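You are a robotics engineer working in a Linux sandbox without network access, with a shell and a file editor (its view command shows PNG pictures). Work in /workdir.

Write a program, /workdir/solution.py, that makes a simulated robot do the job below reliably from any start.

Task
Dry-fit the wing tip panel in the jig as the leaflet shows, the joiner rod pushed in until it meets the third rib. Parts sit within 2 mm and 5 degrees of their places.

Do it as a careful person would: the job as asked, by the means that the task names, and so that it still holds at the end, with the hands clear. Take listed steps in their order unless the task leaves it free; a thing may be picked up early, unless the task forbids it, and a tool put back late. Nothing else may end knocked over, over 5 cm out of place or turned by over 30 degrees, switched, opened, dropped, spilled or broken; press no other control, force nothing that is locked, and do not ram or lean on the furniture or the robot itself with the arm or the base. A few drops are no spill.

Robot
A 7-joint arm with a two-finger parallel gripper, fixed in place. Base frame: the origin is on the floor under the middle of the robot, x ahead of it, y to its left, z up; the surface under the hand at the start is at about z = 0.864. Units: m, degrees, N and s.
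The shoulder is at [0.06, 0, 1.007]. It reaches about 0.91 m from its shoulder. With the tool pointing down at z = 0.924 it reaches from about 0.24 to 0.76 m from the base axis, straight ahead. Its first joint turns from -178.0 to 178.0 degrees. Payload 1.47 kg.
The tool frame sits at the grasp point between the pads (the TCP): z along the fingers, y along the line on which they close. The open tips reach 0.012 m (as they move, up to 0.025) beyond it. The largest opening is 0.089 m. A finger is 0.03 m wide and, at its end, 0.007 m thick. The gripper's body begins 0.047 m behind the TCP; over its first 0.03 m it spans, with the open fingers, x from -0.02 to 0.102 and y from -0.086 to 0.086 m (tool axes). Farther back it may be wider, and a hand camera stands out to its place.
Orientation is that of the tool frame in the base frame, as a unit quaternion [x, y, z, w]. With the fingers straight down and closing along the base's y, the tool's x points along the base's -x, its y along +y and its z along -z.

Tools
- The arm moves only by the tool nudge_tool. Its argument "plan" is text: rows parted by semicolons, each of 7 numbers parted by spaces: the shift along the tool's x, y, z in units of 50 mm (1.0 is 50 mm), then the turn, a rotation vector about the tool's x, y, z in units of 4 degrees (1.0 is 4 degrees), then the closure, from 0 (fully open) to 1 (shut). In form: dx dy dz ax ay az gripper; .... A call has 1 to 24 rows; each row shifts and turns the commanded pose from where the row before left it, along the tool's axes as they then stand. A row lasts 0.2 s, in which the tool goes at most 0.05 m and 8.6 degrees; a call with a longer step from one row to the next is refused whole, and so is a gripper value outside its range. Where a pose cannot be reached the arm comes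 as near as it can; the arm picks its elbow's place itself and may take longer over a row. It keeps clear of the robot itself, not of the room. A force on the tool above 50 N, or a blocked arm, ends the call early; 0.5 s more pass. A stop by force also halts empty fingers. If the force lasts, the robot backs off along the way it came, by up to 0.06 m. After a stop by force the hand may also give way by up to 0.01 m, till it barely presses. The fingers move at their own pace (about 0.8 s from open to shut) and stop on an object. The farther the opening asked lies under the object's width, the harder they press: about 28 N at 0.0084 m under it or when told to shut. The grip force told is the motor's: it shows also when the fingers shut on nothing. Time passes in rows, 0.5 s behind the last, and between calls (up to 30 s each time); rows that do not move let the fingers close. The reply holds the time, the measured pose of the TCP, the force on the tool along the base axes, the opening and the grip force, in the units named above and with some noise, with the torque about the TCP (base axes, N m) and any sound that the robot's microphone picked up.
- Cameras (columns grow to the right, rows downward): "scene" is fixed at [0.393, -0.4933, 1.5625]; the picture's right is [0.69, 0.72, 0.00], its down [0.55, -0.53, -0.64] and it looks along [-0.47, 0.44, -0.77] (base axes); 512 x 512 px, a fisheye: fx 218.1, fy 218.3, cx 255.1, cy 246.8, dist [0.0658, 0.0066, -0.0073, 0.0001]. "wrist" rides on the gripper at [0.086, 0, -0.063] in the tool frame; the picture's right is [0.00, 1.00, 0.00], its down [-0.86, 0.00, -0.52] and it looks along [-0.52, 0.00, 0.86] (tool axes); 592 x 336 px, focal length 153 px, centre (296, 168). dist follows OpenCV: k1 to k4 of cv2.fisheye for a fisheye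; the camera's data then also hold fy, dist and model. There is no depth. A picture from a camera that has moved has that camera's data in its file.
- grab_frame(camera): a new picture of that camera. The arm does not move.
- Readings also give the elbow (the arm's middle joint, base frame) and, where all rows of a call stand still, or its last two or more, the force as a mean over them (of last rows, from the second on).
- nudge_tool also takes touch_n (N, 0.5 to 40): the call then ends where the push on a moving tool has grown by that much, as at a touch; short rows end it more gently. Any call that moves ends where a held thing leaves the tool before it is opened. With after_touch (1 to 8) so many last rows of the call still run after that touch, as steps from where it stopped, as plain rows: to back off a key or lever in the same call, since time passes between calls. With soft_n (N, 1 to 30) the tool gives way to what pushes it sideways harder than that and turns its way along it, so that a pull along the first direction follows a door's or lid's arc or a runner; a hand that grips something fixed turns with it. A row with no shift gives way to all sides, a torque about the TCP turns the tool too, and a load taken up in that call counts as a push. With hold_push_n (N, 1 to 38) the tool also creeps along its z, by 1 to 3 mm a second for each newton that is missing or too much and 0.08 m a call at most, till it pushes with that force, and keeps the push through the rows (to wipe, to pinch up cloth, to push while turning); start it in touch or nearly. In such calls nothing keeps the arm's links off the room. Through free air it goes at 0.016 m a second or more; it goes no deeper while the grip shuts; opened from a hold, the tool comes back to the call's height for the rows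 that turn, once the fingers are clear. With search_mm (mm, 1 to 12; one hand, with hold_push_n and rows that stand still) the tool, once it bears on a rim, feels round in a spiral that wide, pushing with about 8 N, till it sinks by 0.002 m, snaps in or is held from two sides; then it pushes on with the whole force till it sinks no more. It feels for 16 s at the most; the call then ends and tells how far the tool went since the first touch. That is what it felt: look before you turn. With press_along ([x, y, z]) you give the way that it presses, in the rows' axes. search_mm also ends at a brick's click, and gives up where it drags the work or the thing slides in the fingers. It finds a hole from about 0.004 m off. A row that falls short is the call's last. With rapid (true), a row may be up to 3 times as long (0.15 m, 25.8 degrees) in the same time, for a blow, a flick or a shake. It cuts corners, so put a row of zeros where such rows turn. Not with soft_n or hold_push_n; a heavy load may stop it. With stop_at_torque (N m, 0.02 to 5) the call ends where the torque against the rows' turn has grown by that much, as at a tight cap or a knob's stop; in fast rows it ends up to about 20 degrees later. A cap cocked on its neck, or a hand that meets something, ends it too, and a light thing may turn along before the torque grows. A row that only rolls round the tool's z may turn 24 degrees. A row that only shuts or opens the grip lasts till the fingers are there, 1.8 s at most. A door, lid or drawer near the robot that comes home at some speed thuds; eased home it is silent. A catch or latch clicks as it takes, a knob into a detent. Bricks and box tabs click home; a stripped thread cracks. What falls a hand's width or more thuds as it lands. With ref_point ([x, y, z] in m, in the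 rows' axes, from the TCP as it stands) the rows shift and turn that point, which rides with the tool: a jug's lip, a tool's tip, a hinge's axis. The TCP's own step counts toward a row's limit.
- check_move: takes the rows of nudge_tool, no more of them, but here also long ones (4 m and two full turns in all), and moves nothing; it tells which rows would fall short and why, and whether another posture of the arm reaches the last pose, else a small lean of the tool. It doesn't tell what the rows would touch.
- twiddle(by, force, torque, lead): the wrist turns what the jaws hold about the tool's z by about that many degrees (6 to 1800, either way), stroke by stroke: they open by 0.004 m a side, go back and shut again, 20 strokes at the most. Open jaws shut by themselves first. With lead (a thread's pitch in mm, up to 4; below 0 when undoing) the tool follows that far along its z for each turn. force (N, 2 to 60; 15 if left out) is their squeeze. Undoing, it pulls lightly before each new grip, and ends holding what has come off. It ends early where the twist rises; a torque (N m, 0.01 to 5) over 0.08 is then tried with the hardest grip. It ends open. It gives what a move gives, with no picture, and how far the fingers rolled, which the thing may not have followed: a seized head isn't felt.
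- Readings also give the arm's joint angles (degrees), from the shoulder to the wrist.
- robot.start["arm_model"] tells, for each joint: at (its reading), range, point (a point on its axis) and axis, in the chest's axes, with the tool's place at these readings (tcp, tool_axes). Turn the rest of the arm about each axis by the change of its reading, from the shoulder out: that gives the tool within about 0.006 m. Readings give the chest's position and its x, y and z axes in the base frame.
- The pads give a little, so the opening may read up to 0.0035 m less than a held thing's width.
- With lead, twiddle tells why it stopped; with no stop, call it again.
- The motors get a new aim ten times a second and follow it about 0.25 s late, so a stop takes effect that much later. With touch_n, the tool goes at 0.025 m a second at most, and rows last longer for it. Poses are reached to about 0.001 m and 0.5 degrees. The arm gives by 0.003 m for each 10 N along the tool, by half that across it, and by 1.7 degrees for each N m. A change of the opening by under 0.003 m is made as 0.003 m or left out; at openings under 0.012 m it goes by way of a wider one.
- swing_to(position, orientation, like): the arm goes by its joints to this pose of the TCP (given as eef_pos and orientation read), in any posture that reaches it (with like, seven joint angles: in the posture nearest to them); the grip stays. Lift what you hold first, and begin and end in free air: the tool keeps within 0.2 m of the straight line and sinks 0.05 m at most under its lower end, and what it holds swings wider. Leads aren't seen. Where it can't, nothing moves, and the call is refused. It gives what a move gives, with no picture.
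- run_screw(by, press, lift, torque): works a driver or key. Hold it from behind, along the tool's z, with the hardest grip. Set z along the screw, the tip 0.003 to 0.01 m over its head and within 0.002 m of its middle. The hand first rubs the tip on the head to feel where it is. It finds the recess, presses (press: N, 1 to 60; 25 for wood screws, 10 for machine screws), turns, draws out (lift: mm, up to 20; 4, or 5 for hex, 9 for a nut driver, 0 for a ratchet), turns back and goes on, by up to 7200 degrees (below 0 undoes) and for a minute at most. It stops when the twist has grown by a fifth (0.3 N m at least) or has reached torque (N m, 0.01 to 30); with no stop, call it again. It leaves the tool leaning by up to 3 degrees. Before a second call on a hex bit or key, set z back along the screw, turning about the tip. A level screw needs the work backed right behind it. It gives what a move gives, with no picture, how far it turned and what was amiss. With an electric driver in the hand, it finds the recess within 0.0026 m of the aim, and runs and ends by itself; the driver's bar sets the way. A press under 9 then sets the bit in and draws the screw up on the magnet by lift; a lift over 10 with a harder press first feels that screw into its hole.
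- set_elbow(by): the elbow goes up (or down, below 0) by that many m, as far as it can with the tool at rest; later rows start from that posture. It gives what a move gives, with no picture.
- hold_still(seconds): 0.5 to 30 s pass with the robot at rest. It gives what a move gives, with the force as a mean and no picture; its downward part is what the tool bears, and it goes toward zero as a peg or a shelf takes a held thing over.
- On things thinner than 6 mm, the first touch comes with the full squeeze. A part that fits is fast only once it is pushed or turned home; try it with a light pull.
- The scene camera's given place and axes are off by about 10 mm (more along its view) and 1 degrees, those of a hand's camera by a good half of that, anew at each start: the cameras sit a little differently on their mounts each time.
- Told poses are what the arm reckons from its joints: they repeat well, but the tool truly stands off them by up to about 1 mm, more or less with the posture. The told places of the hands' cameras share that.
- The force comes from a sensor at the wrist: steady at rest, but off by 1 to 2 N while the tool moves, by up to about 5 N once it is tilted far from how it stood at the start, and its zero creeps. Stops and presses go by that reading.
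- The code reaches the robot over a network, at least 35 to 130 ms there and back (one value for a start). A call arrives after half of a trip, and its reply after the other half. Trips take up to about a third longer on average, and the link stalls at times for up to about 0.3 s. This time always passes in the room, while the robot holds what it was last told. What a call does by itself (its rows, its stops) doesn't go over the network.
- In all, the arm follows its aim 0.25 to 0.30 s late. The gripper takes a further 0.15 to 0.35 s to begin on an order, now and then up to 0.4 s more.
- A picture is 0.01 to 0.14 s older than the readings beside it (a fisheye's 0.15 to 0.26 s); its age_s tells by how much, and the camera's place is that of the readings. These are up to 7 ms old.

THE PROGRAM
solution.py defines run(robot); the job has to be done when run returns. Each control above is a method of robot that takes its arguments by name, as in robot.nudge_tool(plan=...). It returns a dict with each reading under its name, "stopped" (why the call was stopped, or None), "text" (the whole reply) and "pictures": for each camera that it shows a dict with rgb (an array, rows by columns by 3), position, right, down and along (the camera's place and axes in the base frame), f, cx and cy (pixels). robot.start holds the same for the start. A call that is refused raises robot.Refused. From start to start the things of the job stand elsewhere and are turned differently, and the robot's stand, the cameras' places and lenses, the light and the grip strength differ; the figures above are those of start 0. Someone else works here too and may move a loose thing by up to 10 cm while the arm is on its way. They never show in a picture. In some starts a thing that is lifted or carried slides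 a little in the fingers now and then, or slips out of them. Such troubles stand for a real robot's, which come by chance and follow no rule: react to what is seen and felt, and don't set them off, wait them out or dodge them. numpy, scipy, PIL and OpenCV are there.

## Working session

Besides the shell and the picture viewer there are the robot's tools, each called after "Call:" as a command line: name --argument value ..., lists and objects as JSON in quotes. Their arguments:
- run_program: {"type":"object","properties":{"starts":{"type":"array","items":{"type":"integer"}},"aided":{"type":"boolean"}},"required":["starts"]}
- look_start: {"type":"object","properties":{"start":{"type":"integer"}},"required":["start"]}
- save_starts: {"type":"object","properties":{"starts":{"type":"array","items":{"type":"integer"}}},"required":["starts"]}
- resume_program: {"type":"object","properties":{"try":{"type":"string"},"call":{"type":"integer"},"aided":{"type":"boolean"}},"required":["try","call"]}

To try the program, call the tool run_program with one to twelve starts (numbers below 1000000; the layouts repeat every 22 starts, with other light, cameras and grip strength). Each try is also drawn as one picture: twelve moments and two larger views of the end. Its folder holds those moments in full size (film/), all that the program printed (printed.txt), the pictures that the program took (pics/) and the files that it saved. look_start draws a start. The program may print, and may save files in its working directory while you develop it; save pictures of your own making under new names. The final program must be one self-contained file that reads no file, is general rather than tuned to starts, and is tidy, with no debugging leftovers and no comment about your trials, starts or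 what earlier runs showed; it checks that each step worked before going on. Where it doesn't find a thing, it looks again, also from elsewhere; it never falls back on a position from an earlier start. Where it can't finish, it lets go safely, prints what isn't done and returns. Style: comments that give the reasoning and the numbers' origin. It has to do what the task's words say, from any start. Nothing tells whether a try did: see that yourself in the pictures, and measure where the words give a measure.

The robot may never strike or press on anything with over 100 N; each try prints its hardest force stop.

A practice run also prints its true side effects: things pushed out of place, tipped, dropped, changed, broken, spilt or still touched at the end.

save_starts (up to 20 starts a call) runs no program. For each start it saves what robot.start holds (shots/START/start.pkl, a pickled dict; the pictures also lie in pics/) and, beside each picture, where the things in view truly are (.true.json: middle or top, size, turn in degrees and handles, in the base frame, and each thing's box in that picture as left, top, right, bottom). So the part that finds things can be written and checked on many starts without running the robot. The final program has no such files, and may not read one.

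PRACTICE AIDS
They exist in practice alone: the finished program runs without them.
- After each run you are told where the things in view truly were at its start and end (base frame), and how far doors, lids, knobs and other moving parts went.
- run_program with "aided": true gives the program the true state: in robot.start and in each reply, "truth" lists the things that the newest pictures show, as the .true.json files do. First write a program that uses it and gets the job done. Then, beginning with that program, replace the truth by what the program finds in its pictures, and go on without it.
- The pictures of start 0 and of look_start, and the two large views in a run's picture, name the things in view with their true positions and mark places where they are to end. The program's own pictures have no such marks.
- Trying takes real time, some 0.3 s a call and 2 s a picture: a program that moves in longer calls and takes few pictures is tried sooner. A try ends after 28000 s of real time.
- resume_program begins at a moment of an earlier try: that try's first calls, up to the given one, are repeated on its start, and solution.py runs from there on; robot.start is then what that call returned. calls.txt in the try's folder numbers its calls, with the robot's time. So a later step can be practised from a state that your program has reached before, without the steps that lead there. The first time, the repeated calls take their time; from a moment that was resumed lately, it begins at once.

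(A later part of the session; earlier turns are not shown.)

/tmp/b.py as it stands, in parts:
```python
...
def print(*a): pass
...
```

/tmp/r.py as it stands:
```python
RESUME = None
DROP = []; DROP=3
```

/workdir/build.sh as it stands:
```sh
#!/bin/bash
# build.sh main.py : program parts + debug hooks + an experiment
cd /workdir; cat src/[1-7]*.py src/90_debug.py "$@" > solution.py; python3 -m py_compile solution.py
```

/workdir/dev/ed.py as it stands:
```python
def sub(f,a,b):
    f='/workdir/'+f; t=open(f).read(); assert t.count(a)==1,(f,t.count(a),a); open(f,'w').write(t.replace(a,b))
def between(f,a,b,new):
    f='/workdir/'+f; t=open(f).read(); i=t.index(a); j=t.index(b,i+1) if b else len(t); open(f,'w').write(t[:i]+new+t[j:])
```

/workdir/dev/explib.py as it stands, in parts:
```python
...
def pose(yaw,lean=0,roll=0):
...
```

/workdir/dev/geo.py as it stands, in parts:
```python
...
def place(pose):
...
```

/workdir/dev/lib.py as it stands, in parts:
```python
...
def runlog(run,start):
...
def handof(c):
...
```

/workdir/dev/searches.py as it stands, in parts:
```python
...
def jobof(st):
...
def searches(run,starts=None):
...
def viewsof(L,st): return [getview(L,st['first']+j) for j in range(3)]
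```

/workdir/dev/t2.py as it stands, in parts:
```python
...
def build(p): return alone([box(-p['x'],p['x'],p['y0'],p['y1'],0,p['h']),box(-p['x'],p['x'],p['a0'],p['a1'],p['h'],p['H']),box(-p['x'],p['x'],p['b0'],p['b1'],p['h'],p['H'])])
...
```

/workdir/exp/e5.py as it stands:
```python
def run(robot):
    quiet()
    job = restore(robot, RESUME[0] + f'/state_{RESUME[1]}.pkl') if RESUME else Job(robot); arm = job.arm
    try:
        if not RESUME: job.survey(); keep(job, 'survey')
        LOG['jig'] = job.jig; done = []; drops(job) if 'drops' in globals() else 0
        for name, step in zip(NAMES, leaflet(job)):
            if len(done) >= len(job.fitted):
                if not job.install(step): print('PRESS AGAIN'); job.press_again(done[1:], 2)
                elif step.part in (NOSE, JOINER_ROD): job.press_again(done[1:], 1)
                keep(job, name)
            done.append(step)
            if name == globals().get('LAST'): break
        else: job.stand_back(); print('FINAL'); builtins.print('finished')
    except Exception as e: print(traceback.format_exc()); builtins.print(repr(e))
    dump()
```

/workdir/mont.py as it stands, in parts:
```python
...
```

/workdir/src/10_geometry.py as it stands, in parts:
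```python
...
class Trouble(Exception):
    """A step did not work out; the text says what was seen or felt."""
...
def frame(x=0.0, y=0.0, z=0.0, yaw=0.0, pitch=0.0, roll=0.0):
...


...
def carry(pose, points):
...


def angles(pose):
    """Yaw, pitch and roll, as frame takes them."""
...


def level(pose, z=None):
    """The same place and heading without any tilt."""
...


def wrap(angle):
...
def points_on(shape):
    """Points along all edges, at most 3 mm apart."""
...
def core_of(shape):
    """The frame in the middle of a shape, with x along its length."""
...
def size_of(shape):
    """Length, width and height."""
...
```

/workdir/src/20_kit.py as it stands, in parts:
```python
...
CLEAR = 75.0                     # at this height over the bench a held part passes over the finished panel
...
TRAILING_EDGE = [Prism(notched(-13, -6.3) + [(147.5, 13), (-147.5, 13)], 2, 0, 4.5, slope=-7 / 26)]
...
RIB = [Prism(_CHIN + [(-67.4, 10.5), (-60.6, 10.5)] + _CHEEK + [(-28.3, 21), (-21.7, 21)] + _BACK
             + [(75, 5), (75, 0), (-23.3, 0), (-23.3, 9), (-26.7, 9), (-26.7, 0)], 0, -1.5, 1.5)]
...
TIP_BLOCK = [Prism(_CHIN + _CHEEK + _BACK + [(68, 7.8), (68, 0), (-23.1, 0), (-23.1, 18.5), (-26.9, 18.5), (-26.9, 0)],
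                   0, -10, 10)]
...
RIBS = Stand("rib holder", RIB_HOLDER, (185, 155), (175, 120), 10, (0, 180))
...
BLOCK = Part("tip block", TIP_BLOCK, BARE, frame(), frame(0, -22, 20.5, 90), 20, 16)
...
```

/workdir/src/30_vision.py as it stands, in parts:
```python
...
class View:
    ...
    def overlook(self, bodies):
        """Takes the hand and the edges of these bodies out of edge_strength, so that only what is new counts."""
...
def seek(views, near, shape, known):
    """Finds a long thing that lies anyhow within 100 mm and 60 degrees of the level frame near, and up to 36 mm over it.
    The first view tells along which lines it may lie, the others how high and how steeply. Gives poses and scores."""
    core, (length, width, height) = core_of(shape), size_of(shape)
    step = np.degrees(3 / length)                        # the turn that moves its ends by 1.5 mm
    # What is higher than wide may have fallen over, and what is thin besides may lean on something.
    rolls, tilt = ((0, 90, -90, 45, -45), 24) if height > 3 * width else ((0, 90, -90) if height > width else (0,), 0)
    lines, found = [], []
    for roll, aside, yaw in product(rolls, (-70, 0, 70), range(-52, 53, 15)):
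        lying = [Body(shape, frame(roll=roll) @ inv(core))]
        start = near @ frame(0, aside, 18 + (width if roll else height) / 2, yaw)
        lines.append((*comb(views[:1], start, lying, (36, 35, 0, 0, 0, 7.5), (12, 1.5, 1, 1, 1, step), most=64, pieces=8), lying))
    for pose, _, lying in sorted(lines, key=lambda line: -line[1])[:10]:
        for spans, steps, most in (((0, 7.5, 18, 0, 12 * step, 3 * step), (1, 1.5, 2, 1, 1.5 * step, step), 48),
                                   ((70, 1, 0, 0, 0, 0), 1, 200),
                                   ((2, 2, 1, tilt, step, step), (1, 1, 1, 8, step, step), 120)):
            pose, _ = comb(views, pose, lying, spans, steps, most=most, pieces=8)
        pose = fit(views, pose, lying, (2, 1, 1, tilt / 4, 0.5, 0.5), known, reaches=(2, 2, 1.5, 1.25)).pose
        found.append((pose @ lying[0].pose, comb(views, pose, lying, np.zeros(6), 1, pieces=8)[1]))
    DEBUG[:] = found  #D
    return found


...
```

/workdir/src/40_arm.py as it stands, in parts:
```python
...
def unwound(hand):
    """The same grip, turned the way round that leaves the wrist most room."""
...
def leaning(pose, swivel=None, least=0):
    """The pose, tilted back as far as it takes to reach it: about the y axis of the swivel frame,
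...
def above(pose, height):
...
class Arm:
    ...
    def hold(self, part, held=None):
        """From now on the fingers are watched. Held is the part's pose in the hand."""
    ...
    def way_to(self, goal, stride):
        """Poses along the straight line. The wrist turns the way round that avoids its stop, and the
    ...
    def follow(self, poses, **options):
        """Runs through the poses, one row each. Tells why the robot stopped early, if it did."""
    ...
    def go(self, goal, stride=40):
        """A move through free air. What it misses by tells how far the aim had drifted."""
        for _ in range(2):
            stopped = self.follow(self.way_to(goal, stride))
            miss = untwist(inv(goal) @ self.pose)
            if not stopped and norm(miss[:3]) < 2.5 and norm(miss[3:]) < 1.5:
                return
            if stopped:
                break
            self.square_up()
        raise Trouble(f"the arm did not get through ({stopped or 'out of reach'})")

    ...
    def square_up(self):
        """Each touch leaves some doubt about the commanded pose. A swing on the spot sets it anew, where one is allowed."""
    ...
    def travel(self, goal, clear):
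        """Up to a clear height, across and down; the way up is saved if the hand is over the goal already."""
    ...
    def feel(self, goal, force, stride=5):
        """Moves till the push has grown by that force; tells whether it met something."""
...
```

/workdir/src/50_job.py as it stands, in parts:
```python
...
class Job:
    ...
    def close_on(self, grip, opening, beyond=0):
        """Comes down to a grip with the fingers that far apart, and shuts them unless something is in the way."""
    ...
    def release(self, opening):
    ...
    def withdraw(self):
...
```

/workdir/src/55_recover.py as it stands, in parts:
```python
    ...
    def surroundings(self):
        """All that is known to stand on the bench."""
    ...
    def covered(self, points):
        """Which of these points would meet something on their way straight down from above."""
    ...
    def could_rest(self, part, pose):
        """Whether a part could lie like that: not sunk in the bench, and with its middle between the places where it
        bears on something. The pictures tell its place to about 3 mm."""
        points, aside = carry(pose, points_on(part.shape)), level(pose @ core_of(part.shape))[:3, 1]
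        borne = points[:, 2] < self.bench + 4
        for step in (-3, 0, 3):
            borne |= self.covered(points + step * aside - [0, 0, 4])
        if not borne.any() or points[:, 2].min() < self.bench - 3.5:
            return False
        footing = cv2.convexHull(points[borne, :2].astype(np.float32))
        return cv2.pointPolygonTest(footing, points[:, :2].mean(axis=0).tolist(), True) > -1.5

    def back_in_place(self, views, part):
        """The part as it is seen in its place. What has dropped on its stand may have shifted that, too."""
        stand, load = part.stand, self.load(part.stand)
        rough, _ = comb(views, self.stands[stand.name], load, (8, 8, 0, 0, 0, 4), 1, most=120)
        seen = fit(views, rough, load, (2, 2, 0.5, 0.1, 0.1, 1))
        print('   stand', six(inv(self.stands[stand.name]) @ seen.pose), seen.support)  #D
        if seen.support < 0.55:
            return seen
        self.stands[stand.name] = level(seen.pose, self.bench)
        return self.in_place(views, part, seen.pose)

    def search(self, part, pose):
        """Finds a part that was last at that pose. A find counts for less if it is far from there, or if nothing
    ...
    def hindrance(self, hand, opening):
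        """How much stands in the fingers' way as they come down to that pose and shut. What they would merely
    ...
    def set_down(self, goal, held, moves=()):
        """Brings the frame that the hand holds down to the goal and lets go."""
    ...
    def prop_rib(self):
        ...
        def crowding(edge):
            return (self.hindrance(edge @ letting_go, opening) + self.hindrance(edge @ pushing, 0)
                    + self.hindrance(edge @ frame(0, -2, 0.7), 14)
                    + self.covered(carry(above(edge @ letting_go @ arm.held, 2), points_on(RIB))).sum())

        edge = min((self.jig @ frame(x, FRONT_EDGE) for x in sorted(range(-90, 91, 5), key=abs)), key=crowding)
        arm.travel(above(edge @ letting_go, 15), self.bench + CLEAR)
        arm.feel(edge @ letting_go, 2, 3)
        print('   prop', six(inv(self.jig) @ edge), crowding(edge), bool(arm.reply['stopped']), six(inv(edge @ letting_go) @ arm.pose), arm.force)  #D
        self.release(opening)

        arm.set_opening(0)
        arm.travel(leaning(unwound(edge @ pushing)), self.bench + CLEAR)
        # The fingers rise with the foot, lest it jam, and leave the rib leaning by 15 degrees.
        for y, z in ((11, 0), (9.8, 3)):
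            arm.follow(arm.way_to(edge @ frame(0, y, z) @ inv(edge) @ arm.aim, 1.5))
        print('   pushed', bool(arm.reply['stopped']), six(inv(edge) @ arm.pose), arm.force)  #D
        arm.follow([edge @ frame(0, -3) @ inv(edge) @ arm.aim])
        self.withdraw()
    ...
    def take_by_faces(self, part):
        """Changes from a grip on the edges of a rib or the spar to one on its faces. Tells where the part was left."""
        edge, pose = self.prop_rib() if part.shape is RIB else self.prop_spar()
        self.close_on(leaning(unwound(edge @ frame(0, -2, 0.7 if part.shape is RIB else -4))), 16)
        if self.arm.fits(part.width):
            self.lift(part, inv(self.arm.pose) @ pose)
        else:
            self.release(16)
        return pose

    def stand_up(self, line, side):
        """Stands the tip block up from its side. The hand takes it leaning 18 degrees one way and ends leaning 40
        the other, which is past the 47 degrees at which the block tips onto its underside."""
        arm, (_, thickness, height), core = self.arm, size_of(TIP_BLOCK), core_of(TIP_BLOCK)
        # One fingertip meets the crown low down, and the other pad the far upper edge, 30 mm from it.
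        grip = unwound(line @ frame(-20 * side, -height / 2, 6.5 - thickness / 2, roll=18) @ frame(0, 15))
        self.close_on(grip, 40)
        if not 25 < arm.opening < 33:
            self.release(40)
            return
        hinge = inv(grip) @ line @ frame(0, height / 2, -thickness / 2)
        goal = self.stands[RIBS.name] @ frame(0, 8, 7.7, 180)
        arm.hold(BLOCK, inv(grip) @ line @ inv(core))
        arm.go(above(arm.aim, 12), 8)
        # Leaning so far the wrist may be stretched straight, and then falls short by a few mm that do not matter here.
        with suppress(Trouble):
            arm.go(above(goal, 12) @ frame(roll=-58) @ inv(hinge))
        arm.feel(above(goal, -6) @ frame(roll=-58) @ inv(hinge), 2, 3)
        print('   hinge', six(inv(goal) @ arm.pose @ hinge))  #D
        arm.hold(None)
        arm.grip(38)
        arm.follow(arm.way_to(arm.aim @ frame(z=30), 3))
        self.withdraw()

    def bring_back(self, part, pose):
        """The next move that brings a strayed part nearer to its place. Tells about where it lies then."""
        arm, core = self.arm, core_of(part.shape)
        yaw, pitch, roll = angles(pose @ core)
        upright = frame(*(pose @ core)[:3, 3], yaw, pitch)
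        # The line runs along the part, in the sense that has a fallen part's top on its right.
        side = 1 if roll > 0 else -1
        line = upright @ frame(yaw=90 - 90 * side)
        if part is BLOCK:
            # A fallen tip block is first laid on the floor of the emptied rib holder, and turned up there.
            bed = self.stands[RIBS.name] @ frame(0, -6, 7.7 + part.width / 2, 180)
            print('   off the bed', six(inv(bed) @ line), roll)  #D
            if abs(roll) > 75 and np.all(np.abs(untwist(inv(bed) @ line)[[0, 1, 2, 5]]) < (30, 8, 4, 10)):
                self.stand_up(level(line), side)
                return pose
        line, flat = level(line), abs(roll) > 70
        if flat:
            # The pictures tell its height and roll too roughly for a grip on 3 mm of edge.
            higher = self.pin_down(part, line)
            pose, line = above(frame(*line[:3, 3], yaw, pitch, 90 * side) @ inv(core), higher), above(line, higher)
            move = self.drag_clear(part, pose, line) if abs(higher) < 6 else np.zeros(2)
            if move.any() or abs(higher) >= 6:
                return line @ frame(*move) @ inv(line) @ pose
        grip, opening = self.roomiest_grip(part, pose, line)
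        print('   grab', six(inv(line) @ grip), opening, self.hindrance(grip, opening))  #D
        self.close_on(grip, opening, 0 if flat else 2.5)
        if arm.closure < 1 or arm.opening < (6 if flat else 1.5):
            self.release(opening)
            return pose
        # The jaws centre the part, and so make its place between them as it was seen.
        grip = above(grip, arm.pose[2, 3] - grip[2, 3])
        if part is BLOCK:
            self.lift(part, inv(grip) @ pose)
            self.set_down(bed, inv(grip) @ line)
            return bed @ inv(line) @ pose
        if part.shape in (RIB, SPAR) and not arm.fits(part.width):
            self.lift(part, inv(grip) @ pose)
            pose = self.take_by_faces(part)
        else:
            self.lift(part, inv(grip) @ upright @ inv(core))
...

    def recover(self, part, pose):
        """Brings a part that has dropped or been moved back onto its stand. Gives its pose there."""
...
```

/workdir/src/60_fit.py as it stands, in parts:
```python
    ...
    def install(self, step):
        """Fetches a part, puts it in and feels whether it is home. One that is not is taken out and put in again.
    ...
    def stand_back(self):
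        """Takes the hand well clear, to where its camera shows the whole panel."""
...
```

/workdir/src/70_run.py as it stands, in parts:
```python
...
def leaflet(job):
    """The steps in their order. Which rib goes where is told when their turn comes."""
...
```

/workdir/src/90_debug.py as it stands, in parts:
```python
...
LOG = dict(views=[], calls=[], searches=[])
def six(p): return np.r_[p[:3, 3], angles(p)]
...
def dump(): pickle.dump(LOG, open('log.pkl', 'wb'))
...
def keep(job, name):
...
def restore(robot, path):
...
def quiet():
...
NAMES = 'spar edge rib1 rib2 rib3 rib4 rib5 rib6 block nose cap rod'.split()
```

View /workdir/v/a.png

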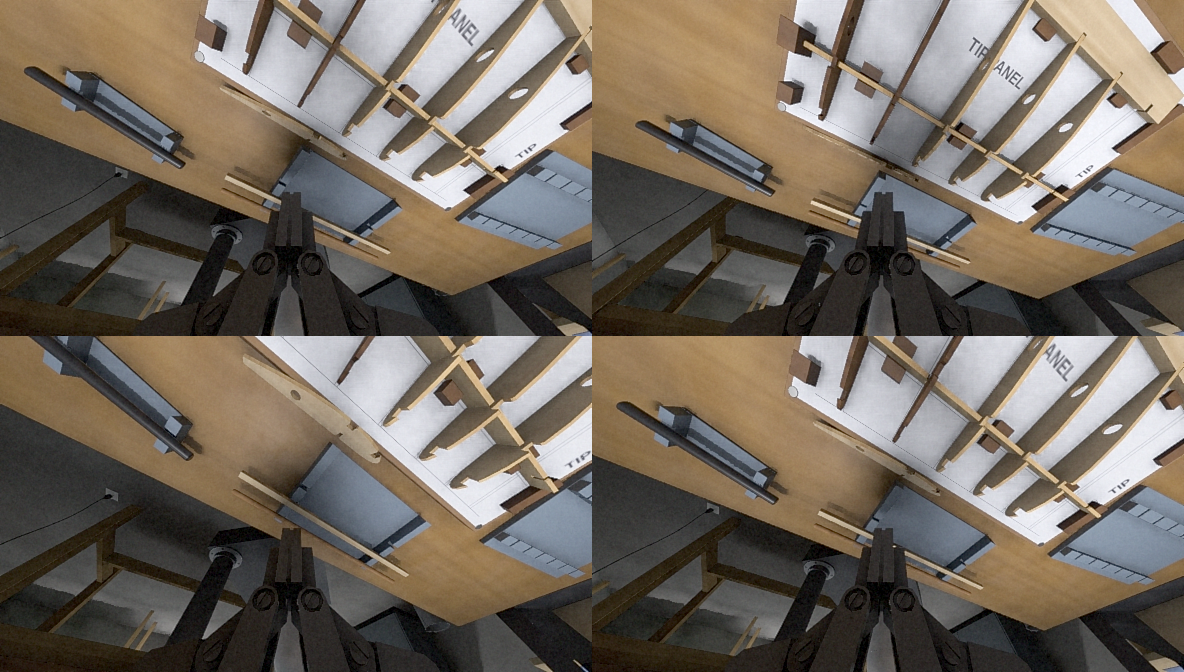

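```bash
cd /workdir; python3 - <<'E'
exec(open('dev/ed.py').read())
sub('src/40_arm.py','''            if stopped:
                break
            self.square_up()
        raise Trouble(f"the arm did not''','''            if stopped and "force" in stopped:
                break
            self.square_up()
        raise Trouble(f"the arm did not''')
sub('src/30_vision.py','''    # What is higher than wide may have fallen over, and what is thin besides may lean on something.
    rolls, tilt = ((0, 90, -90, 45, -45), 24) if height > 3 * width else ((0, 90, -90) if height > width else (0,), 0)
''','''    # What is higher than wide may have fallen over: a thin thing may lean on something, a stout one lie on its back.
    rolls, tilt = ((0, 90, -90, 45, -45), 24) if height > 3 * width else ((0, 90, -90, 180) if height > width else (0,), 0)
''')
sub('src/30_vision.py','18 + (width if roll else height) / 2','18 + (width if roll % 180 else height) / 2')
f='src/55_recover.py'
sub(f,'''        """Whether a part could lie like that: not sunk in the bench, and with its middle between the places where it
        bears on something. The pictures tell its place to about 3 mm."""''','''        """Whether a part could lie like that: not sunk in the bench or in another thing, and with its middle between
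        the places where it bears on something. The pictures tell its place to about 3 mm."""''')
sub(f,'''        if not borne.any() or points[:, 2].min() < self.bench - 3.5:
''','''        if not borne.any() or points[:, 2].min() < self.bench - 3.5 or self.covered(points + [0, 0, 3]).mean() > 0.15:
''')
sub(f,'''        """The part as it is seen in its place. What has dropped on its stand may have shifted that, too."""
        stand, load = part.stand, self.load(part.stand)
''','''        """The part as it is seen in its place. What has dropped on its stand may have shifted that, too.
        The trailing edge lies loose on top, and so tells nothing about the stand."""
        stand, load = part.stand, [body for body in self.load(part.stand) if body.shape is not TRAILING_EDGE]
''')
sub(f,'self.hindrance(edge @ frame(0, -2, 0.7), 14)','self.hindrance(edge @ frame(0, -2, 0.7), 22)')
sub(f,'''        self.close_on(leaning(unwound(edge @ frame(0, -2, 0.7 if part.shape is RIB else -4))), 16)
''','''        z, opening = (0.7, 22) if part.shape is RIB else (-4, 16)
        self.close_on(leaning(unwound(edge @ frame(0, -2, z))), opening)
''')
sub(f,'            self.release(16)\n','            self.release(opening)\n')
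between(f,'    def stand_up(','    def bring_back(','''    def tip_over(self, hinge, turn):
        """Sets the held tip block down in the rib holder, on the edge that lies at hinge in the hand, and turned
        so far that it falls on its next face when the fingers are drawn back."""
        arm, goal = self.arm, self.stands[RIBS.name] @ frame(0, 8, 7.7, 180)
        # Leaning so far the wrist may be stretched straight, and then falls short by a few mm that do not matter here.
        with suppress(Trouble):
            arm.go(above(goal, 12) @ frame(roll=-turn) @ inv(hinge))
        arm.feel(above(goal, -6) @ frame(roll=-turn) @ inv(hinge), 2, 3)
        print('   hinge', six(inv(goal) @ arm.pose @ hinge))  #D
        arm.hold(None)
        arm.grip(arm.opening + 9)
        arm.follow(arm.way_to(arm.aim @ frame(z=30), 3))
        self.withdraw()

    def stand_up(self, line, side):
        """Stands the tip block up from its side. The hand takes it leaning 18 degrees one way and ends leaning 40
        the other, which is past the 47 degrees at which the block tips onto its underside."""
        arm, (_, thickness, height) = self.arm, size_of(TIP_BLOCK)
        # One fingertip meets the crown low down, and the other pad the far upper edge, 30 mm from it.
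        grip = unwound(line @ frame(-20 * side, -height / 2, 6.5 - thickness / 2, roll=18) @ frame(0, 15))
        self.close_on(grip, 40)
        if 25 < arm.opening < 33:
            arm.hold(BLOCK, inv(grip) @ line @ inv(core_of(TIP_BLOCK)))
            arm.go(above(arm.aim, 12), 8)
            self.tip_over(inv(grip) @ line @ frame(0, height / 2, -thickness / 2), 58)
        else:
            self.release(40)

''')
sub(f,'''        line = upright @ frame(yaw=90 - 90 * side)
''','''        line, flat = upright @ frame(yaw=90 - 90 * side), 70 < abs(roll) < 135
''')
sub(f,"if abs(roll) > 75 and np.all(","if flat and np.all(")
sub(f,"        line, flat = level(line), abs(roll) > 70\n","        line = level(line)\n")
sub(f,'''            self.set_down(bed, inv(grip) @ line)
''','''            if abs(roll) < 135:
                self.set_down(bed, inv(grip) @ line)
            else:
                # From its back it tips onto its side at 31 degrees.
                arm.travel(above(bed, 25) @ inv(line) @ grip, self.bench + CLEAR)
                self.tip_over(inv(grip) @ line @ frame(0, *size_of(TIP_BLOCK)[1:] / (2, -2)), 40)
''')
E
git diff --stat 2>/dev/null; diff -r old/src_038 src | grep -c '^[<>]'; sed -n '/def tip_over/,/def recover/p' src/55_recover.py | grep -n "def " ; cat dev/bench.py; cat dev/cases.txt | wc -l; cat dev/seektest.py
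```

```text
80
1:    def tip_over(self, hinge, turn):
15:    def stand_up(self, line, side):
29:    def bring_back(self, part, pose):
76:    def recover(self, part, pose):
# bench.py TAG [patch.py]: runs seek on recorded searches; lists the true find's score and the best false one
import os; os.environ['OMP_NUM_THREADS']=os.environ['OPENBLAS_NUM_THREADS']='1'
exec(open('/workdir/dev/searches.py').read()); cv2.setNumThreads(1)
from multiprocessing import Pool
CASES=open('/workdir/dev/cases.txt').read().split()
for f in sys.argv[2:]: exec(open(f).read())
def one(name):
    run,n,k=map(int,name.split('/')); _,L,st,part,T=[s for s in searches(run,[n])][k]
    job=jobof(st); views=viewsof(L,st); line=st['line']; t0=time.process_time()
    if len(L['searches'])>k+1: job.stands.update({a:b for a,b in L['searches'][k+1]['stands'].items() if a==part.stand.name})
    job.scan(views,line,part)
    core=core_of(part.shape); c=1000*np.array(T['centre'])
    return name,part.name,T['tilt'],c[2]-job.bench,[(f[1],norm((f[0]@core)[:3,3]-c),np.degrees(np.arccos(f[0][2,2])),six(inv(job.jig)@f[0]@core),f[2:]) for f in DEBUG],time.process_time()-t0
with Pool(2) as p: R=p.map(one,CASES,1)
pickle.dump(R,open(f'/workdir/dev/b_{sys.argv[1]}.pkl','wb'))
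1
exec(open('/workdir/dev/lib.py').read())
PN={p.name:p for p in PARTS}
def known_of(d):
    K=[Body(JIG+BUILDING_BOARD,d['jig'])]+[Body(PN[n].shape,d['jig']@p) for n,p in d['fitted']]
    for s in STANDS:
        if s.name in d['stands'] and s.shape:
            K+=[Body(s.shape,d['stands'][s.name])]+[Body(PN[n].shape,d['stands'][s.name]@PN[n].stored) for n in d['waiting'] if PN[n].stand is s]
    return K
ims=[]
for n in map(int,sys.argv[1].split(',')):
    L=runlog(28,n)
    for i,d in enumerate(L['drops']):
        part=PN[d['part']]
        if sys.argv[2:] and not any(w in part.name for w in sys.argv[2].split(',')): continue
        V=[getview(L,d['first']+k) for k in range(3)]; K=known_of(d); core=core_of(part.shape)
        rolls=(0,-90,90,-45,45) if part.shape in (RIB,SPAR,TIP_BLOCK) else (0,)
        t=time.time(); [v.overlook(K) for v in V]; out=''
        for first in range(3):
            DEBUG.clear(); P,sc=seek(V[first:]+V[:first],level(d['pose']@core,d['bench']+18),part.shape,rolls,K,d['bench'])
            c=six(inv(d['pose']@core)@P@core); far=[f for p,f in DEBUG if norm(((p-P)@core)[:3,3])>8]
            out+=' | %s %.2f/%.2f'%(np.array2string(c.round(0).astype(int)),sc,max(far+[0]))
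        print(n,i,part.name[:8],out,'%.0fs'%(time.time()-t),flush=True)
        ims.append(paint(V[0],[(P,alone(part.shape))],scale=1))
save(ims,3)
```

```bash
cd /workdir; grep -rhoa "stopped in row [0-9]*: [a-zA-Z ,0-9]*" runs/0[0-2]*/calls.txt runs/0[0-2]*/printed.txt runs/0[0-2]*/log.pkl 2>/dev/null | sed 's/row [0-9]*//' | sort | uniq -c | sort -rn | head; cat > /tmp/b.py <<'E'
exec(open('/workdir/dev/searches.py').read())
_p=print
def print(*a): pass
good=[];bad=[]
for run in (33,34,35,36,37,39,40):
  for name,L,st,part,T in searches(run):
    if T is None: continue
    k=int(name.split('/')[2]); txt=open(L['dir']+'/notes.txt').read()
    m=re.search(r'search %d\n(.*?)(look over|$)'%k,txt,re.S); S=re.findall(r'seek \[(.*?)\] (\S+)',m.group(1))
    if not S or float(S[-1][1])<=.22: continue
    job=jobof(st); core=core_of(part.shape); pose=job.jig@frame(*map(float,S[-1][0].split()))@inv(core)
    share=job.covered(carry(pose,points_on(part.shape))+[0,0,3]).mean(); d=norm((pose@core)[:3,3]-1000*np.array(T['centre']))
    (good if d<10 else bad).append((round(float(share),2),name,part.name[:5],S[-1][1]))
_p(len(good),sorted(good)[-8:]); _p(len(bad),sorted(bad)[-14:])
E
python3 /tmp/b.py
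```

```text
   3369 stopped in : the force on the tool changed by as much as was asked
      9 stopped in : the force on the tool passed its limit at 50 N 
      7 stopped in : the held thing left the tool
      1 stopped in : the arm was blocked
138 [(0.13, '40/88/10', 'tip b', '0.47'), (0.14, '33/47/6', 'main ', '0.44'), (0.14, '40/88/4', 'tip b', '0.47'), (0.14, '40/88/7', 'tip b', '0.47'), (0.15, '40/88/5', 'tip b', '0.48'), (0.2, '35/56/10', 'tip b', '0.24'), (0.2, '35/56/8', 'tip b', '0.24'), (0.2, '35/56/9', 'tip b', '0.24')]
64 [(0.08, '34/38/5', 'rib 2', '0.27'), (0.08, '34/38/6', 'rib 2', '0.27'), (0.08, '34/38/7', 'rib 2', '0.27'), (0.08, '37/71/0', 'tip b', '0.36'), (0.1, '34/38/22', 'rib 2', '0.27'), (0.1, '34/38/23', 'rib 2', '0.27'), (0.16, '33/38/20', 'rib 5', '0.25'), (0.17, '34/38/24', 'rib 2', '0.32'), (0.17, '34/38/25', 'rib 2', '0.32'), (0.17, '34/38/26', 'rib 2', '0.32'), (0.17, '34/38/27', 'rib 2', '0.32'), (0.18, '40/90/16', 'rib 6', '0.35'), (0.21, '37/71/1', 'tip b', '0.35'), (0.38, '34/38/19', 'rib 2', '0.23')]
```

```bash
cd /workdir; cat > /tmp/c.py <<'E'
exec(open('/workdir/dev/searches.py').read())
_p=print
def print(*a): pass
for run,starts in ((40,(86,88)),(39,(82,)),(37,(66,))):
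  for name,L,st,part,T in searches(run,starts):
    if part is not BLOCK or name in ('40/88/5','40/88/6','40/88/7','40/88/8','40/88/9'): continue
    job=jobof(st); V=viewsof(L,st); known=job.surroundings(); core=core_of(part.shape)
    for v in V: v.overlook(known)
    F=sorted(seek(V,level(st['line'],job.bench),part.shape,known),key=lambda f:-f[1]); out=[]; seen=set()
    for p,s in F:
        a=six(inv(job.jig)@p@core); r=round(a[5]/90)%4
        if r not in seen: seen.add(r); out.append(f'{a.round(0)} {s:.2f}')
    _p(name,T and T['tilt'],' | '.join(out))
E
python3 /tmp/c.py
```

```text
40/86/2 0 [-299.   -6.   -3.  129.    1.    0.] 0.66 | [-297.   -8.   -6.  129.   10. -180.] 0.46 | [-299.  -11.   -6.  129.    2.  -90.] 0.31 | [-294.   -7.   -5.  129.    4.   90.] 0.29
40/88/2 177 [-450.  -60.   -4. -105.    3.  180.] 0.57 | [-450.  -63.   -0. -105.   -7.    0.] 0.41 | [-446.  -61.   -0. -105.    3.  -90.] 0.30 | [-453.  -59.   -0. -105.    3.   90.] 0.28
40/88/3 177 [-450.  -61.   -4. -105.    3. -180.] 0.60 | [-450.  -63.   -1. -105.   -7.    0.] 0.43 | [-446.  -61.   -1. -105.    1.  -90.] 0.30 | [-453.  -60.   -0. -105.    3.   90.] 0.29
40/88/4 177 [ 310. -114.    5.  153.    4.  180.] 0.65 | [ 309. -113.    7.  153.   -8.    0.] 0.47 | [ 312. -111.    7.  152.    2.   90.] 0.40 | [ 311. -118.   -8.  153.   -1.  -90.] 0.22
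40/88/10 177 [ 296. -107.    5.  153.    3. -180.] 0.66 | [ 295. -107.    7.  153.   -9.    0.] 0.47 | [ 298. -104.    8.  153.    3.   90.] 0.39 | [ 295. -110.   10.  153.    5.  -90.] 0.28
39/82/0 0 [261. -96.   5.  -4.  -0.  -0.] 0.43 | [260. -94.   6.  -6.  15. 179.] 0.28 | [ 262. -101.   -1.   -3.   -2.   90.] 0.23 | [255. -97.   0.   2.   2. -90.] 0.20
39/82/1 0 [261. -95.   5.  -4.  -0.  -0.] 0.42 | [ 263.  -97.   -1.   -2.    2. -180.] 0.28 | [ 262. -102.   -6.   -4.    6.   90.] 0.23 | [286. -74.   1.  -4.  11. -91.] 0.19
37/66/0 90 [246. -90.   2. 165.  12. -90.] 0.35 | [259. -91.  -3. 167. -14.  -1.] 0.33 | [240. -87.  -2. 160.  -3.  90.] 0.27 | [ 245.  -86.   16.  166.    0. -180.] 0.26
37/66/1 90 [259. -95.   2. 167.   0. -90.] 0.55 | [260. -91.  -2. 166.  -0. 180.] 0.36 | [259. -90.   7. 167.   1.  -0.] 0.28 | [258. -91.   8. 166.  -7.  90.] 0.27
37/66/2 90 [ 306. -112.    1.  -27.    0.  -90.] 0.65 | [ 305. -115.    0.  -28.    3.  180.] 0.29 | [ 305. -115.   15.  -40.   13.   90.] 0.23 | [ 304. -114.    6.  -29.    3.    0.] 0.23
```

```bash
cd /workdir; cat > exp/e9.py <<'E'
def run(robot):
    quiet()
    st = pickle.load(open(f'/workdir/runs/{RESUME[0]}/log.pkl', 'rb'))['searches'][RESUME[1]]; pickle.dump(st, open(f'/workdir/runs/{RESUME[0]}/state_s.pkl', 'wb'))
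    job = restore(robot, RESUME[0] + '/state_s.pkl'); LOG['jig'] = job.jig; done = []; first = True
    try:
        for name, step in zip(NAMES, leaflet(job)):
            if len(done) >= len(job.fitted):
                if first: job.recover(step.part, st['line'] @ inv(core_of(step.part.shape))); first = False
                job.install(step); keep(job, name); break
            done.append(step)
        job.stand_back(); builtins.print('finished')
    except Exception as e: print(traceback.format_exc()); builtins.print(repr(e))
    dump()
E
cat > gos.sh <<'E'
#!/bin/bash
# gos.sh run search: build for a resume at a recorded search; prints the call number
cd /workdir; echo "RESUME = ('$1', $2)" > /tmp/r.py; t=$(grep "search $2\$" runs/$1/notes.txt | sed 's/.* t \([0-9.]*\) .*/\1/'); awk -v t=$t '$2==t {print; exit}' runs/$1/calls.txt
./build.sh /tmp/r.py exp/e9.py
E
chmod +x gos.sh; ./gos.sh 040_start88 2
```

```text
469 697.9 s swing_to
```

Call:
resume_program --try "040_start88" --call 469 --aided true

```text
start 88: the program ran to its end; ended at 921 s after 102 calls; force stops 0; side effects: none; picture: runs/041_start88/film.png
truly, at the start (base frame, m): slotted main spar middle [0.282, 0.33, 0.884], turned -48.0 degrees; notched trailing edge middle [0.307, 0.353, 0.886], turned -48.0 degrees; bored root rib middle [0.566, 0.118, 0.886], turned -72.0 degrees; bored root rib middle [0.541, 0.198, 0.886], turned -72.0 degrees; outer rib middle [0.532, 0.225, 0.886], turned -72.0 degrees; outer rib middle [0.549, 0.171, 0.886], turned -72.0 degrees; outer rib middle [0.558, 0.145, 0.886], turned -72.0 degrees; outer rib middle [0.575, 0.092, 0.886], turned -72.0 degrees; slotted tip block middle [0.028, 0.746, 0.877], turned 132.0 degrees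; leading edge dowel middle [0.246, 0.299, 0.883], turned -48.0 degrees; square top spar middle [0.264, 0.314, 0.883], turned -48.0 degrees; carbon joiner rod middle [0.146, 0.624, 0.884], turned -19.0 degrees; joiner rest middle [0.146, 0.625, 0.873], turned -19.0 degrees; stick rest middle [0.28, 0.329, 0.873], turned -48.0 degrees; balsa sheet middle [0.209, 0.874, 0.872], turned -43.0 degrees
truly, at the end (base frame, m): slotted main spar middle [0.386, 0.428, 0.889], turned -45.0 degrees; notched trailing edge middle [0.461, 0.503, 0.884], turned -45.0 degrees; bored root rib middle [0.35, 0.499, 0.893], turned -45.0 degrees; bored root rib middle [0.315, 0.534, 0.893], turned -45.0 degrees; outer rib middle [0.385, 0.463, 0.893], turned -45.0 degrees; outer rib middle [0.421, 0.428, 0.893], turned -45.0 degrees; outer rib middle [0.456, 0.392, 0.893], turned -45.0 degrees; outer rib middle [0.491, 0.357, 0.893], turned -45.0 degrees; slotted tip block middle [0.497, 0.346, 0.893], turned -45.0 degrees; leading edge dowel middle [0.246, 0.299, 0.883], turned -48.0 degrees; square top spar middle [0.264, 0.314, 0.883], turned -48.0 degrees; carbon joiner rod middle [0.146, 0.624, 0.884], turned -19.0 degrees; stick rest middle [0.28, 0.329, 0.873], turned -48.0 degrees; wing panel leaflet middle [0.618, 0.575, 1.179], turned -45.0 degrees; waxed paper carton middle [0.686, 0.431, 0.889], turned -51.0 degrees; rib holder middle [0.552, 0.158, 0.872], turned -72.0 degrees
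finished
```

```bash
cd /workdir; grep -v elbow runs/041_start88/notes.txt | cut -c1-110 | head -24; ./gos.sh 040_start90 3
```

```text
  look over [-478.55  -64.01   58.11  -88.53    0.      0.  ] t 698.8 search 0
   seek [-449.56  -60.16   -4.11 -105.01    2.73 -179.99] 0.59
  look over [-449.56  -60.16   -4.11 -105.01    0.      0.  ] t 705.5 search 1
   seek [-449.82  -60.78   -3.84 -105.      3.47  179.95] 0.62
   off the bed [696.21 299.47  -5.24 102.21   3.47   0.  ] 179.95
   grab [  0.     0.     0.49 179.82  -3.41   6.12] 32.03 0
   grip 19.5 [ 0.1 -0.2  0.6] [ 0.44  0.22 -1.94 -0.01 -0.11 -0.05]
   hinge [ -0.46  -0.32  -0.82  -0.05  -0.07 -39.98]
  look over [ 306.28 -112.79    1.4   152.79    0.      0.  ] t 787.8 search 2
   seek [ 310.35 -106.81    1.73  144.35    0.31   90.  ] 0.68
   off the bed [-0.88 -7.18  0.34 -8.44  0.31 -0.  ] 90.0
   grip 28.5 [ 0.2 -0.6  2. ] [ 0.28  0.03  1.92 -0.1  -0.25 -0.14]
   hinge [ -0.49  -0.02   1.3   -0.13  -0.01 -57.83]
  look over [ 310.35 -106.81    1.73  144.35    0.      0.  ] t 844.0 search 3
   seek [ 308.89 -108.25    5.59  152.91   -0.62    0.  ] 0.69
   flips 0.94
tip block stand [-0.34 -0.1  -0.54 -0.08  0.03 -0.27] 1.0
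   part [ 0.07  0.   -0.11 -0.    0.39  0.03] 1.0
   grip 19.5 [ 0.4 -0.2 -0.1] [ 0.04  0.47 -0.16  0.05  0.12 -0.23]
   in hand [ 0.29  0.01  0.25  0.03  0.68 -0.05] 0.93 19.5 jig [ 0.06 -0.12  0.28  0.05  0.04 -0.02]
    down True 6.7 [ 0.95 -0.15  6.72 -0.14 -0.14  0.16] [ 0.14 -0.28  0.1 ]
   press (145, -28, 26.9)
    down True -1.1 [ 0.52 -0.24 -1.13 -0.02 -0.13 -0.04] [ 0.   -0.28  0.6 ]
   press (145, 45, 11.7)
371 563.0 s swing_to
```

Call:
resume_program --try "040_start90" --call 371 --aided true

```text
start 90: the program ran to its end; ended at 1005 s after 166 calls; force stops 0; side effects: none; picture: runs/042_start90/film.png
truly, at the start (base frame, m): slotted main spar middle [0.197, 0.34, 0.884], turned -48.0 degrees; notched trailing edge middle [0.223, 0.362, 0.886], turned -48.0 degrees; bored root rib middle [0.528, 0.238, 0.886], turned -36.0 degrees; bored root rib middle [0.46, 0.287, 0.886], turned -36.0 degrees; outer rib middle [0.438, 0.304, 0.886], turned -36.0 degrees; outer rib middle [0.483, 0.271, 0.886], turned -36.0 degrees; outer rib middle [0.506, 0.255, 0.886], turned -36.0 degrees; outer rib middle [0.551, 0.222, 0.886], turned -36.0 degrees; slotted tip block middle [0.075, 0.724, 0.877], turned 169.0 degrees; leading edge dowel middle [0.162, 0.308, 0.883], turned -48.0 degrees; square top spar middle [0.179, 0.324, 0.883], turned -48.0 degrees; carbon joiner rod middle [0.018, 0.508, 0.884], turned -59.0 degrees; joiner rest middle [0.019, 0.509, 0.873], turned -59.0 degrees; stick rest middle [0.196, 0.338, 0.873], turned -48.0 degrees
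truly, at the end (base frame, m): slotted main spar middle [0.28, 0.463, 0.889], turned -45.0 degrees; notched trailing edge middle [0.355, 0.539, 0.884], turned -45.0 degrees; bored root rib middle [0.244, 0.534, 0.893], turned -45.0 degrees; bored root rib middle [0.209, 0.569, 0.893], turned -45.0 degrees; outer rib middle [0.279, 0.498, 0.893], turned -45.0 degrees; outer rib middle [0.315, 0.463, 0.893], turned -45.0 degrees; outer rib middle [0.35, 0.427, 0.893], turned -45.0 degrees; outer rib middle [0.385, 0.392, 0.893], turned -45.0 degrees; slotted tip block middle [0.075, 0.724, 0.877], turned 169.0 degrees; leading edge dowel middle [0.169, 0.313, 0.883], turned -47.0 degrees; square top spar middle [0.186, 0.33, 0.883], turned -47.0 degrees; carbon joiner rod middle [0.018, 0.508, 0.884], turned -59.0 degrees; stick rest middle [0.202, 0.344, 0.873], turned -47.0 degrees; wing panel leaflet middle [0.524, 0.61, 1.179], turned -45.0 degrees; joiner rest middle [0.019, 0.509, 0.873], turned -59.0 degrees; rib holder middle [0.492, 0.261, 0.872], turned -35.0 degrees
truly, parts that move: upper right workbench drawer slides from 0 (shut) to 300 (open) mm: 0 at the start, 0 to 0 on the way, 0 at the end; lower right workbench drawer slides from 0 (shut) to 300 (open) mm: 0 at the start, 0 to 0 on the way, 0 at the end
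finished
```

```bash
cd /workdir; grep -v "elbow\| stand \| part " runs/042_start90/notes.txt | cut -c1-120 | awk '/seek/{l=$0; next} {if(l)print l; l=""; print}' | head -40; python3 - <<'E'
exec(open('/workdir/dev/lib.py').read())
L=runlog(42,90); J=L['jig']; last=None
for c in L['calls']:
    T=[(carry(inv(J),1000*np.array(t['centre'])),t) for t in c['truth'] or [] if 'outer rib' in t['name']]
    T=[e for e in T if e[0][1]<-80 and e[0][0]<200]
    if T:
        p,t=T[0]; now=np.r_[p,wrap(t['yaw']-angles(J)[0]+90),t['tilt']]
        if last is None or np.abs(now-last).max()>1 or c['stopped']: print(c['t'],now.round(1),six(inv(J)@handof(c)).round(1),c['grip_width'],c['contact_force']); last=now
E
```

```text
  look over [359.84 -11.2   66.06  97.51   0.     0.  ] t 563.9 search 0
   seek [373.23  -8.72   1.07  99.74   0.4   89.27] 0.62
   pinned [0.42 0.13 0.13 0.03 0.1  0.05] [-0.3  0.4  0.6]
   grab [ 0.    0.15 -2.31  0.    0.    0.  ] 38.7 0
   grip 26.3 [ 0.1  0.6 -0.2] [ 0.64  0.01 -0.19  0.03  0.1   0.05]
   prop [ -70. -100.    0.    0.    0.    0.] 3 False [-0.14  0.49 -0.37  0.11 -0.12  0.14] [-1.   0.3  0.5]
   pushed False [ -0.09 -20.78  -9.1   90.18   0.     0.  ] [-0.1  0.3 -0.2]
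   grip 22.0 [ 0.  -0.2  0.4] [ 1.06 -0.08  7.2  -0.03 -0.11  0.04]
  look over [ -70.  -102.    -2.8  180.     0.     0. ] t 666.4 search 1
   seek [ -67.29 -101.94   -3.01  179.89   -2.13   15.9 ] 0.28
  look over [362.22 -13.39   5.4   99.39   0.     0.  ] t 674.1 search 2
   seek [ -67.29 -101.94   -3.01  179.89   -2.13   15.9 ] 0.28
  look over [ -70.  -102.    -2.8   -0.     0.     0. ] t 712.3 search 3
   seek [ -67.29 -101.94   -3.01  179.89   -2.13   15.9 ] 0.28
  look over [ -70.  -192.    -2.8  180.     0.     0. ] t 749.4 search 4
   seek [ -67.29 -101.94   -3.01  179.89   -2.13   15.9 ] 0.28
  look over [-70.  -12.   -2.8 180.    0.    0. ] t 785.1 search 5
   seek [ -67.29 -101.94   -3.01  179.89   -2.13   15.9 ] 0.28
  look over [ -70.  -102.    -2.8  -90.     0.     0. ] t 818.5 search 6
   seek [ -67.29 -101.94   -3.01  179.89   -2.13   15.9 ] 0.28
  look over [ -70.  -102.    -2.8   90.     0.     0. ] t 852.8 search 7
   seek [ -67.29 -101.94   -3.01  179.89   -2.13   15.9 ] 0.28
   grab [-14.5    0.     5.58  -0.     0.     0.  ] 22.28 0
   grip 2.9 [-0.1  0.5 -0.6] [ 0.63  0.53 -1.08  0.08  0.15  0.06]
    down True 8.1 [-0.33  0.36  8.12 -0.03 -0.18  0.13] [ 0.22  0.04 -0.8 ]
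      sweep [0.  1.5 0.  0.  0.  0. ] [] [ 0.28 -0.05 -0.7 ]
    down True 1.0 [-0.42  0.66  1.02 -0.03 -0.18  0.13] [-0.04  0.22 -0.5 ]
  look over [362.23 -13.54   5.4   99.38   0.     0.  ] t 945.9 search 8
   grip 3.2 [ 0.1  0.3 -0.2] [-0.07 -0.26  0.07 -0.03  0.04  0.02]
   in hand [-0.04  0.29  0.34  0.39 -0.26  0.1 ] 0.96 3.2 jig [-0.15  0.06 -0.28 -0.11 -0.04 -0.03]
   slot [ 0.8   0.39 -0.47] 0.91 notch [ 0.36  0.3  -0.6 ] 0.96
    down True 7.2 [ 0.23  0.58  7.15  2.48  0.03 -0.  ] [-0.78 -0.21  0.3 ]
      sweep [0.  2.5 0.  0.  0.  0. ] [np.float64(-0.7)] [-2.04  1.78 -1.  ]
    down True 2.7 [ 0.08 -0.72  2.67  2.43 -0.06 -0.16] [-0.84  0.99 -0.4 ]
    down True 4.9 [ 0.15 -0.48  2.51  1.44 -0.03 -0.1 ] [-1.06 -0.21 -0.4 ]
   press (125, 45, 11.7)
    down True -1.2 [ 0.68 -0.45 -1.23 -0.02 -0.13 -0.05] [-0.64 -0.07  0.6 ]
   press (125, -28, 26.9)
    down True -1.2 [ 0.4   0.   -1.23 -0.02 -0.13 -0.05] [-0.21  0.07  0.4 ]
   heights [-1.2 -1.2]
628.5 [ -69.5 -104.1   60.8 -180.    55. ] [ -70.  -103.4   58.3 -179.7   -0.   -35. ] 0.0263 [-0.5, 0.5, 1.0]
632.1 [ -70.2 -104.8   13.8 -180.    55. ] [ -70.1 -103.9   11.9 -179.8   -0.   -34.9] 0.0263 [-0.7, 0.3, 1.2]
634.0 [ -70.2 -104.8   -0.2 -180.    55. ] [ -69.9 -103.4   -2.8 -179.8   -0.   -34.9] 0.0263 [-1.0, 0.3, 0.5]
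635.6 [ -70.2 -104.8   -5.2 -180.    39. ] [ -69.9 -103.5   -2.8 -179.8   -0.   -34.9] 0.0324 [-1.0, 0.4, 0.7]
650.6 [ -70.2 -102.    -3.2 -180.    19. ] [ -70.1 -120.8   -9.1   90.2    0.     0. ] 0.0 [-0.1, 0.3, -0.2]
662.3 [ -70.2 -102.    -3.2 -180.    19. ] [ -71.1 -101.9    7.9  180.    -0.1    0. ] 0.022 [0.0, -0.2, 0.4]
924.0 [ -70.2 -102.    -3.2 -180.    19. ] [ -53.5 -101.5    1.1  179.8    0.3    0.1] 0.022 [-0.1, 0.3, -0.4]
925.9 [ -70.2 -102.    -3.2 -180.     0. ] [ -53.4 -102.5    1.5  180.     0.1    0.1] 0.0029 [-0.1, 0.5, -0.6]
927.3 [ -70.2 -102.    21.8 -180.     0. ] [ -53.2 -102.    26.2  180.     0.1    0.1] 0.0029 [0.0, 0.6, -0.9]
928.1 [ -69.5 -102.7   53.8 -180.     0. ] [ -53.  -102.3   57.8  180.     0.1    0.2] 0.0029 [0.0, 0.3, -0.9]
```

```bash
cd /workdir; python3 - <<'E'
exec(open('dev/ed.py').read())
f='src/55_recover.py'
sub(f,'self.hindrance(edge @ frame(0, -2, 0.7), 22)','self.hindrance(edge @ frame(0, -2, 0.7), 14)')
sub(f,'''        z, opening = (0.7, 22) if part.shape is RIB else (-4, 16)
        self.close_on(leaning(unwound(edge @ frame(0, -2, z))), opening)
''','''        grips = ((leaning(unwound(edge @ frame(x, -2, 0.7 if part.shape is RIB else -4))), opening)
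                 for opening in (22, 16) for x in (0, 8, -8, 16, -16, 24, -24))
        grip, opening = min(grips, key=lambda grip: self.hindrance(*grip))
        self.close_on(grip, opening)
''')
E
./gos.sh 040_start90 3
```

```text
371 563.0 s swing_to
```

Call:
resume_program --try "040_start90" --call 371 --aided true

```text
start 90: the program ran to its end; ended at 745 s after 111 calls; force stops 0; side effects: none; picture: runs/043_start90/film.png
truly, at the start (base frame, m): slotted main spar middle [0.197, 0.34, 0.884], turned -48.0 degrees; notched trailing edge middle [0.223, 0.362, 0.886], turned -48.0 degrees; bored root rib middle [0.528, 0.238, 0.886], turned -36.0 degrees; bored root rib middle [0.46, 0.287, 0.886], turned -36.0 degrees; outer rib middle [0.438, 0.304, 0.886], turned -36.0 degrees; outer rib middle [0.483, 0.271, 0.886], turned -36.0 degrees; outer rib middle [0.506, 0.255, 0.886], turned -36.0 degrees; outer rib middle [0.551, 0.222, 0.886], turned -36.0 degrees; slotted tip block middle [0.075, 0.724, 0.877], turned 169.0 degrees; leading edge dowel middle [0.162, 0.308, 0.883], turned -48.0 degrees; square top spar middle [0.179, 0.324, 0.883], turned -48.0 degrees; carbon joiner rod middle [0.018, 0.508, 0.884], turned -59.0 degrees; joiner rest middle [0.019, 0.509, 0.873], turned -59.0 degrees; stick rest middle [0.196, 0.338, 0.873], turned -48.0 degrees
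truly, at the end (base frame, m): slotted main spar middle [0.28, 0.463, 0.889], turned -45.0 degrees; notched trailing edge middle [0.355, 0.539, 0.884], turned -45.0 degrees; bored root rib middle [0.244, 0.534, 0.893], turned -45.0 degrees; bored root rib middle [0.209, 0.569, 0.893], turned -45.0 degrees; outer rib middle [0.279, 0.498, 0.893], turned -45.0 degrees; outer rib middle [0.315, 0.463, 0.893], turned -45.0 degrees; outer rib middle [0.35, 0.428, 0.893], turned -45.0 degrees; outer rib middle [0.386, 0.392, 0.893], turned -44.0 degrees; slotted tip block middle [0.075, 0.724, 0.877], turned 169.0 degrees; leading edge dowel middle [0.169, 0.313, 0.883], turned -47.0 degrees; square top spar middle [0.185, 0.33, 0.883], turned -46.0 degrees; carbon joiner rod middle [0.018, 0.508, 0.884], turned -59.0 degrees; stick rest middle [0.202, 0.344, 0.873], turned -46.0 degrees; wing panel leaflet middle [0.524, 0.61, 1.179], turned -45.0 degrees; joiner rest middle [0.019, 0.509, 0.873], turned -59.0 degrees; rib holder middle [0.492, 0.261, 0.872], turned -35.0 degrees
finished
```

```bash
cd /workdir; grep -v "elbow\| stand \| part " runs/043_start90/notes.txt | cut -c1-120 | awk '/seek/{l=$0; next} {if(l)print l; l=""; print}' | head -14; ./gos.sh 040_start93 0
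```

```text
  look over [359.84 -11.2   66.06  97.51   0.     0.  ] t 563.9 search 0
   seek [373.12  -8.63   1.29  99.77   0.27  89.51] 0.63
   pinned [ 0.39 -0.2  -0.09  0.01  0.15  0.21] [-0.4  0.2  0.5]
   grab [-0.    0.15 -2.27  0.    0.    0.  ] 38.7 0
   grip 26.3 [0.  0.8 0.4] [ 0.17  0.48 -0.03 -0.1   0.15  0.21]
   prop [ -70. -100.    0.    0.    0.    0.] 2 False [-0.06 -0.43  0.45 -0.38  0.04  0.13] [-0.8  0.5  1. ]
   pushed False [ -0.28 -20.91  -9.6   90.03  -0.04   0.11] [-0.3  0.  -0.1]
   grip 2.9 [-0.7  0.5  0.4] [ 0.53 -0.5   0.7   0.23 -0.3  -0.12]
    down True 6.5 [ 0.38 -0.18  6.47 -0.24  0.1   0.14] [-0.05  0.58 -0.7 ]
      sweep [0.  1.5 0.  0.  0.  0. ] [] [-0.04  0.22 -0.6 ]
    down True 0.0 [ 0.7  -0.01  0.02 -0.19 -0.06  0.04] [ 0.42 -0.07 -0.2 ]
  look over [362.11 -13.34   5.4   99.4    0.     0.  ] t 680.6 search 1
   grip 3.2 [ 0.   0.5 -0.3] [-0.03  0.06 -0.1  -0.04 -0.11  0.04]
   in hand [-0.39  0.28  0.38  0.6  -0.29  0.05] 0.98 3.2 jig [-0.04 -0.08 -0.42 -0.14 -0.05 -0.03]
32 71.9 s swing_to
```

Call:
resume_program --try "040_start93" --call 32 --aided true

```text
start 93: the program ran to its end; ended at 220 s after 96 calls; force stops 0; side effects: none; picture: runs/044_start93/film.png
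truly, at the start (base frame, m): slotted main spar middle [0.152, 0.383, 0.884], turned -38.0 degrees; notched trailing edge middle [0.173, 0.409, 0.886], turned -38.0 degrees; bored root rib middle [0.449, 0.129, 0.886], turned -65.0 degrees; bored root rib middle [0.414, 0.206, 0.886], turned -65.0 degrees; outer rib middle [0.402, 0.231, 0.886], turned -65.0 degrees; outer rib middle [0.425, 0.18, 0.886], turned -65.0 degrees; outer rib middle [0.437, 0.155, 0.886], turned -65.0 degrees; outer rib middle [0.46, 0.104, 0.886], turned -65.0 degrees; slotted tip block middle [0.07, 0.71, 0.877], turned -160.0 degrees; leading edge dowel middle [0.122, 0.346, 0.883], turned -38.0 degrees; square top spar middle [0.137, 0.364, 0.883], turned -38.0 degrees; carbon joiner rod middle [-0.051, 0.564, 0.884], turned -29.0 degrees; wing panel leaflet middle [0.511, 0.611, 1.179], turned -45.0 degrees; rib holder middle [0.429, 0.166, 0.872], turned -65.0 degrees; stick rest middle [0.151, 0.381, 0.873], turned -38.0 degrees; waxed paper carton middle [0.58, 0.467, 0.889], turned -51.0 degrees
truly, at the end (base frame, m): slotted main spar middle [0.28, 0.463, 0.889], turned -45.0 degrees; notched trailing edge middle [0.173, 0.41, 0.886], turned -39.0 degrees; bored root rib middle [0.449, 0.129, 0.886], turned -65.0 degrees; bored root rib middle [0.414, 0.206, 0.886], turned -65.0 degrees; outer rib middle [0.402, 0.231, 0.886], turned -65.0 degrees; outer rib middle [0.425, 0.18, 0.886], turned -65.0 degrees; outer rib middle [0.437, 0.155, 0.886], turned -65.0 degrees; outer rib middle [0.46, 0.104, 0.886], turned -65.0 degrees; slotted tip block middle [0.07, 0.71, 0.877], turned -160.0 degrees; leading edge dowel middle [0.122, 0.345, 0.883], turned -38.0 degrees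; square top spar middle [0.137, 0.364, 0.883], turned -38.0 degrees; carbon joiner rod middle [-0.051, 0.564, 0.884], turned -29.0 degrees; stick rest middle [0.15, 0.381, 0.873], turned -38.0 degrees; wing panel leaflet middle [0.511, 0.611, 1.179], turned -45.0 degrees; waxed paper carton middle [0.58, 0.467, 0.889], turned -51.0 degrees; rib holder middle [0.429, 0.166, 0.872], turned -65.0 degrees
finished
```

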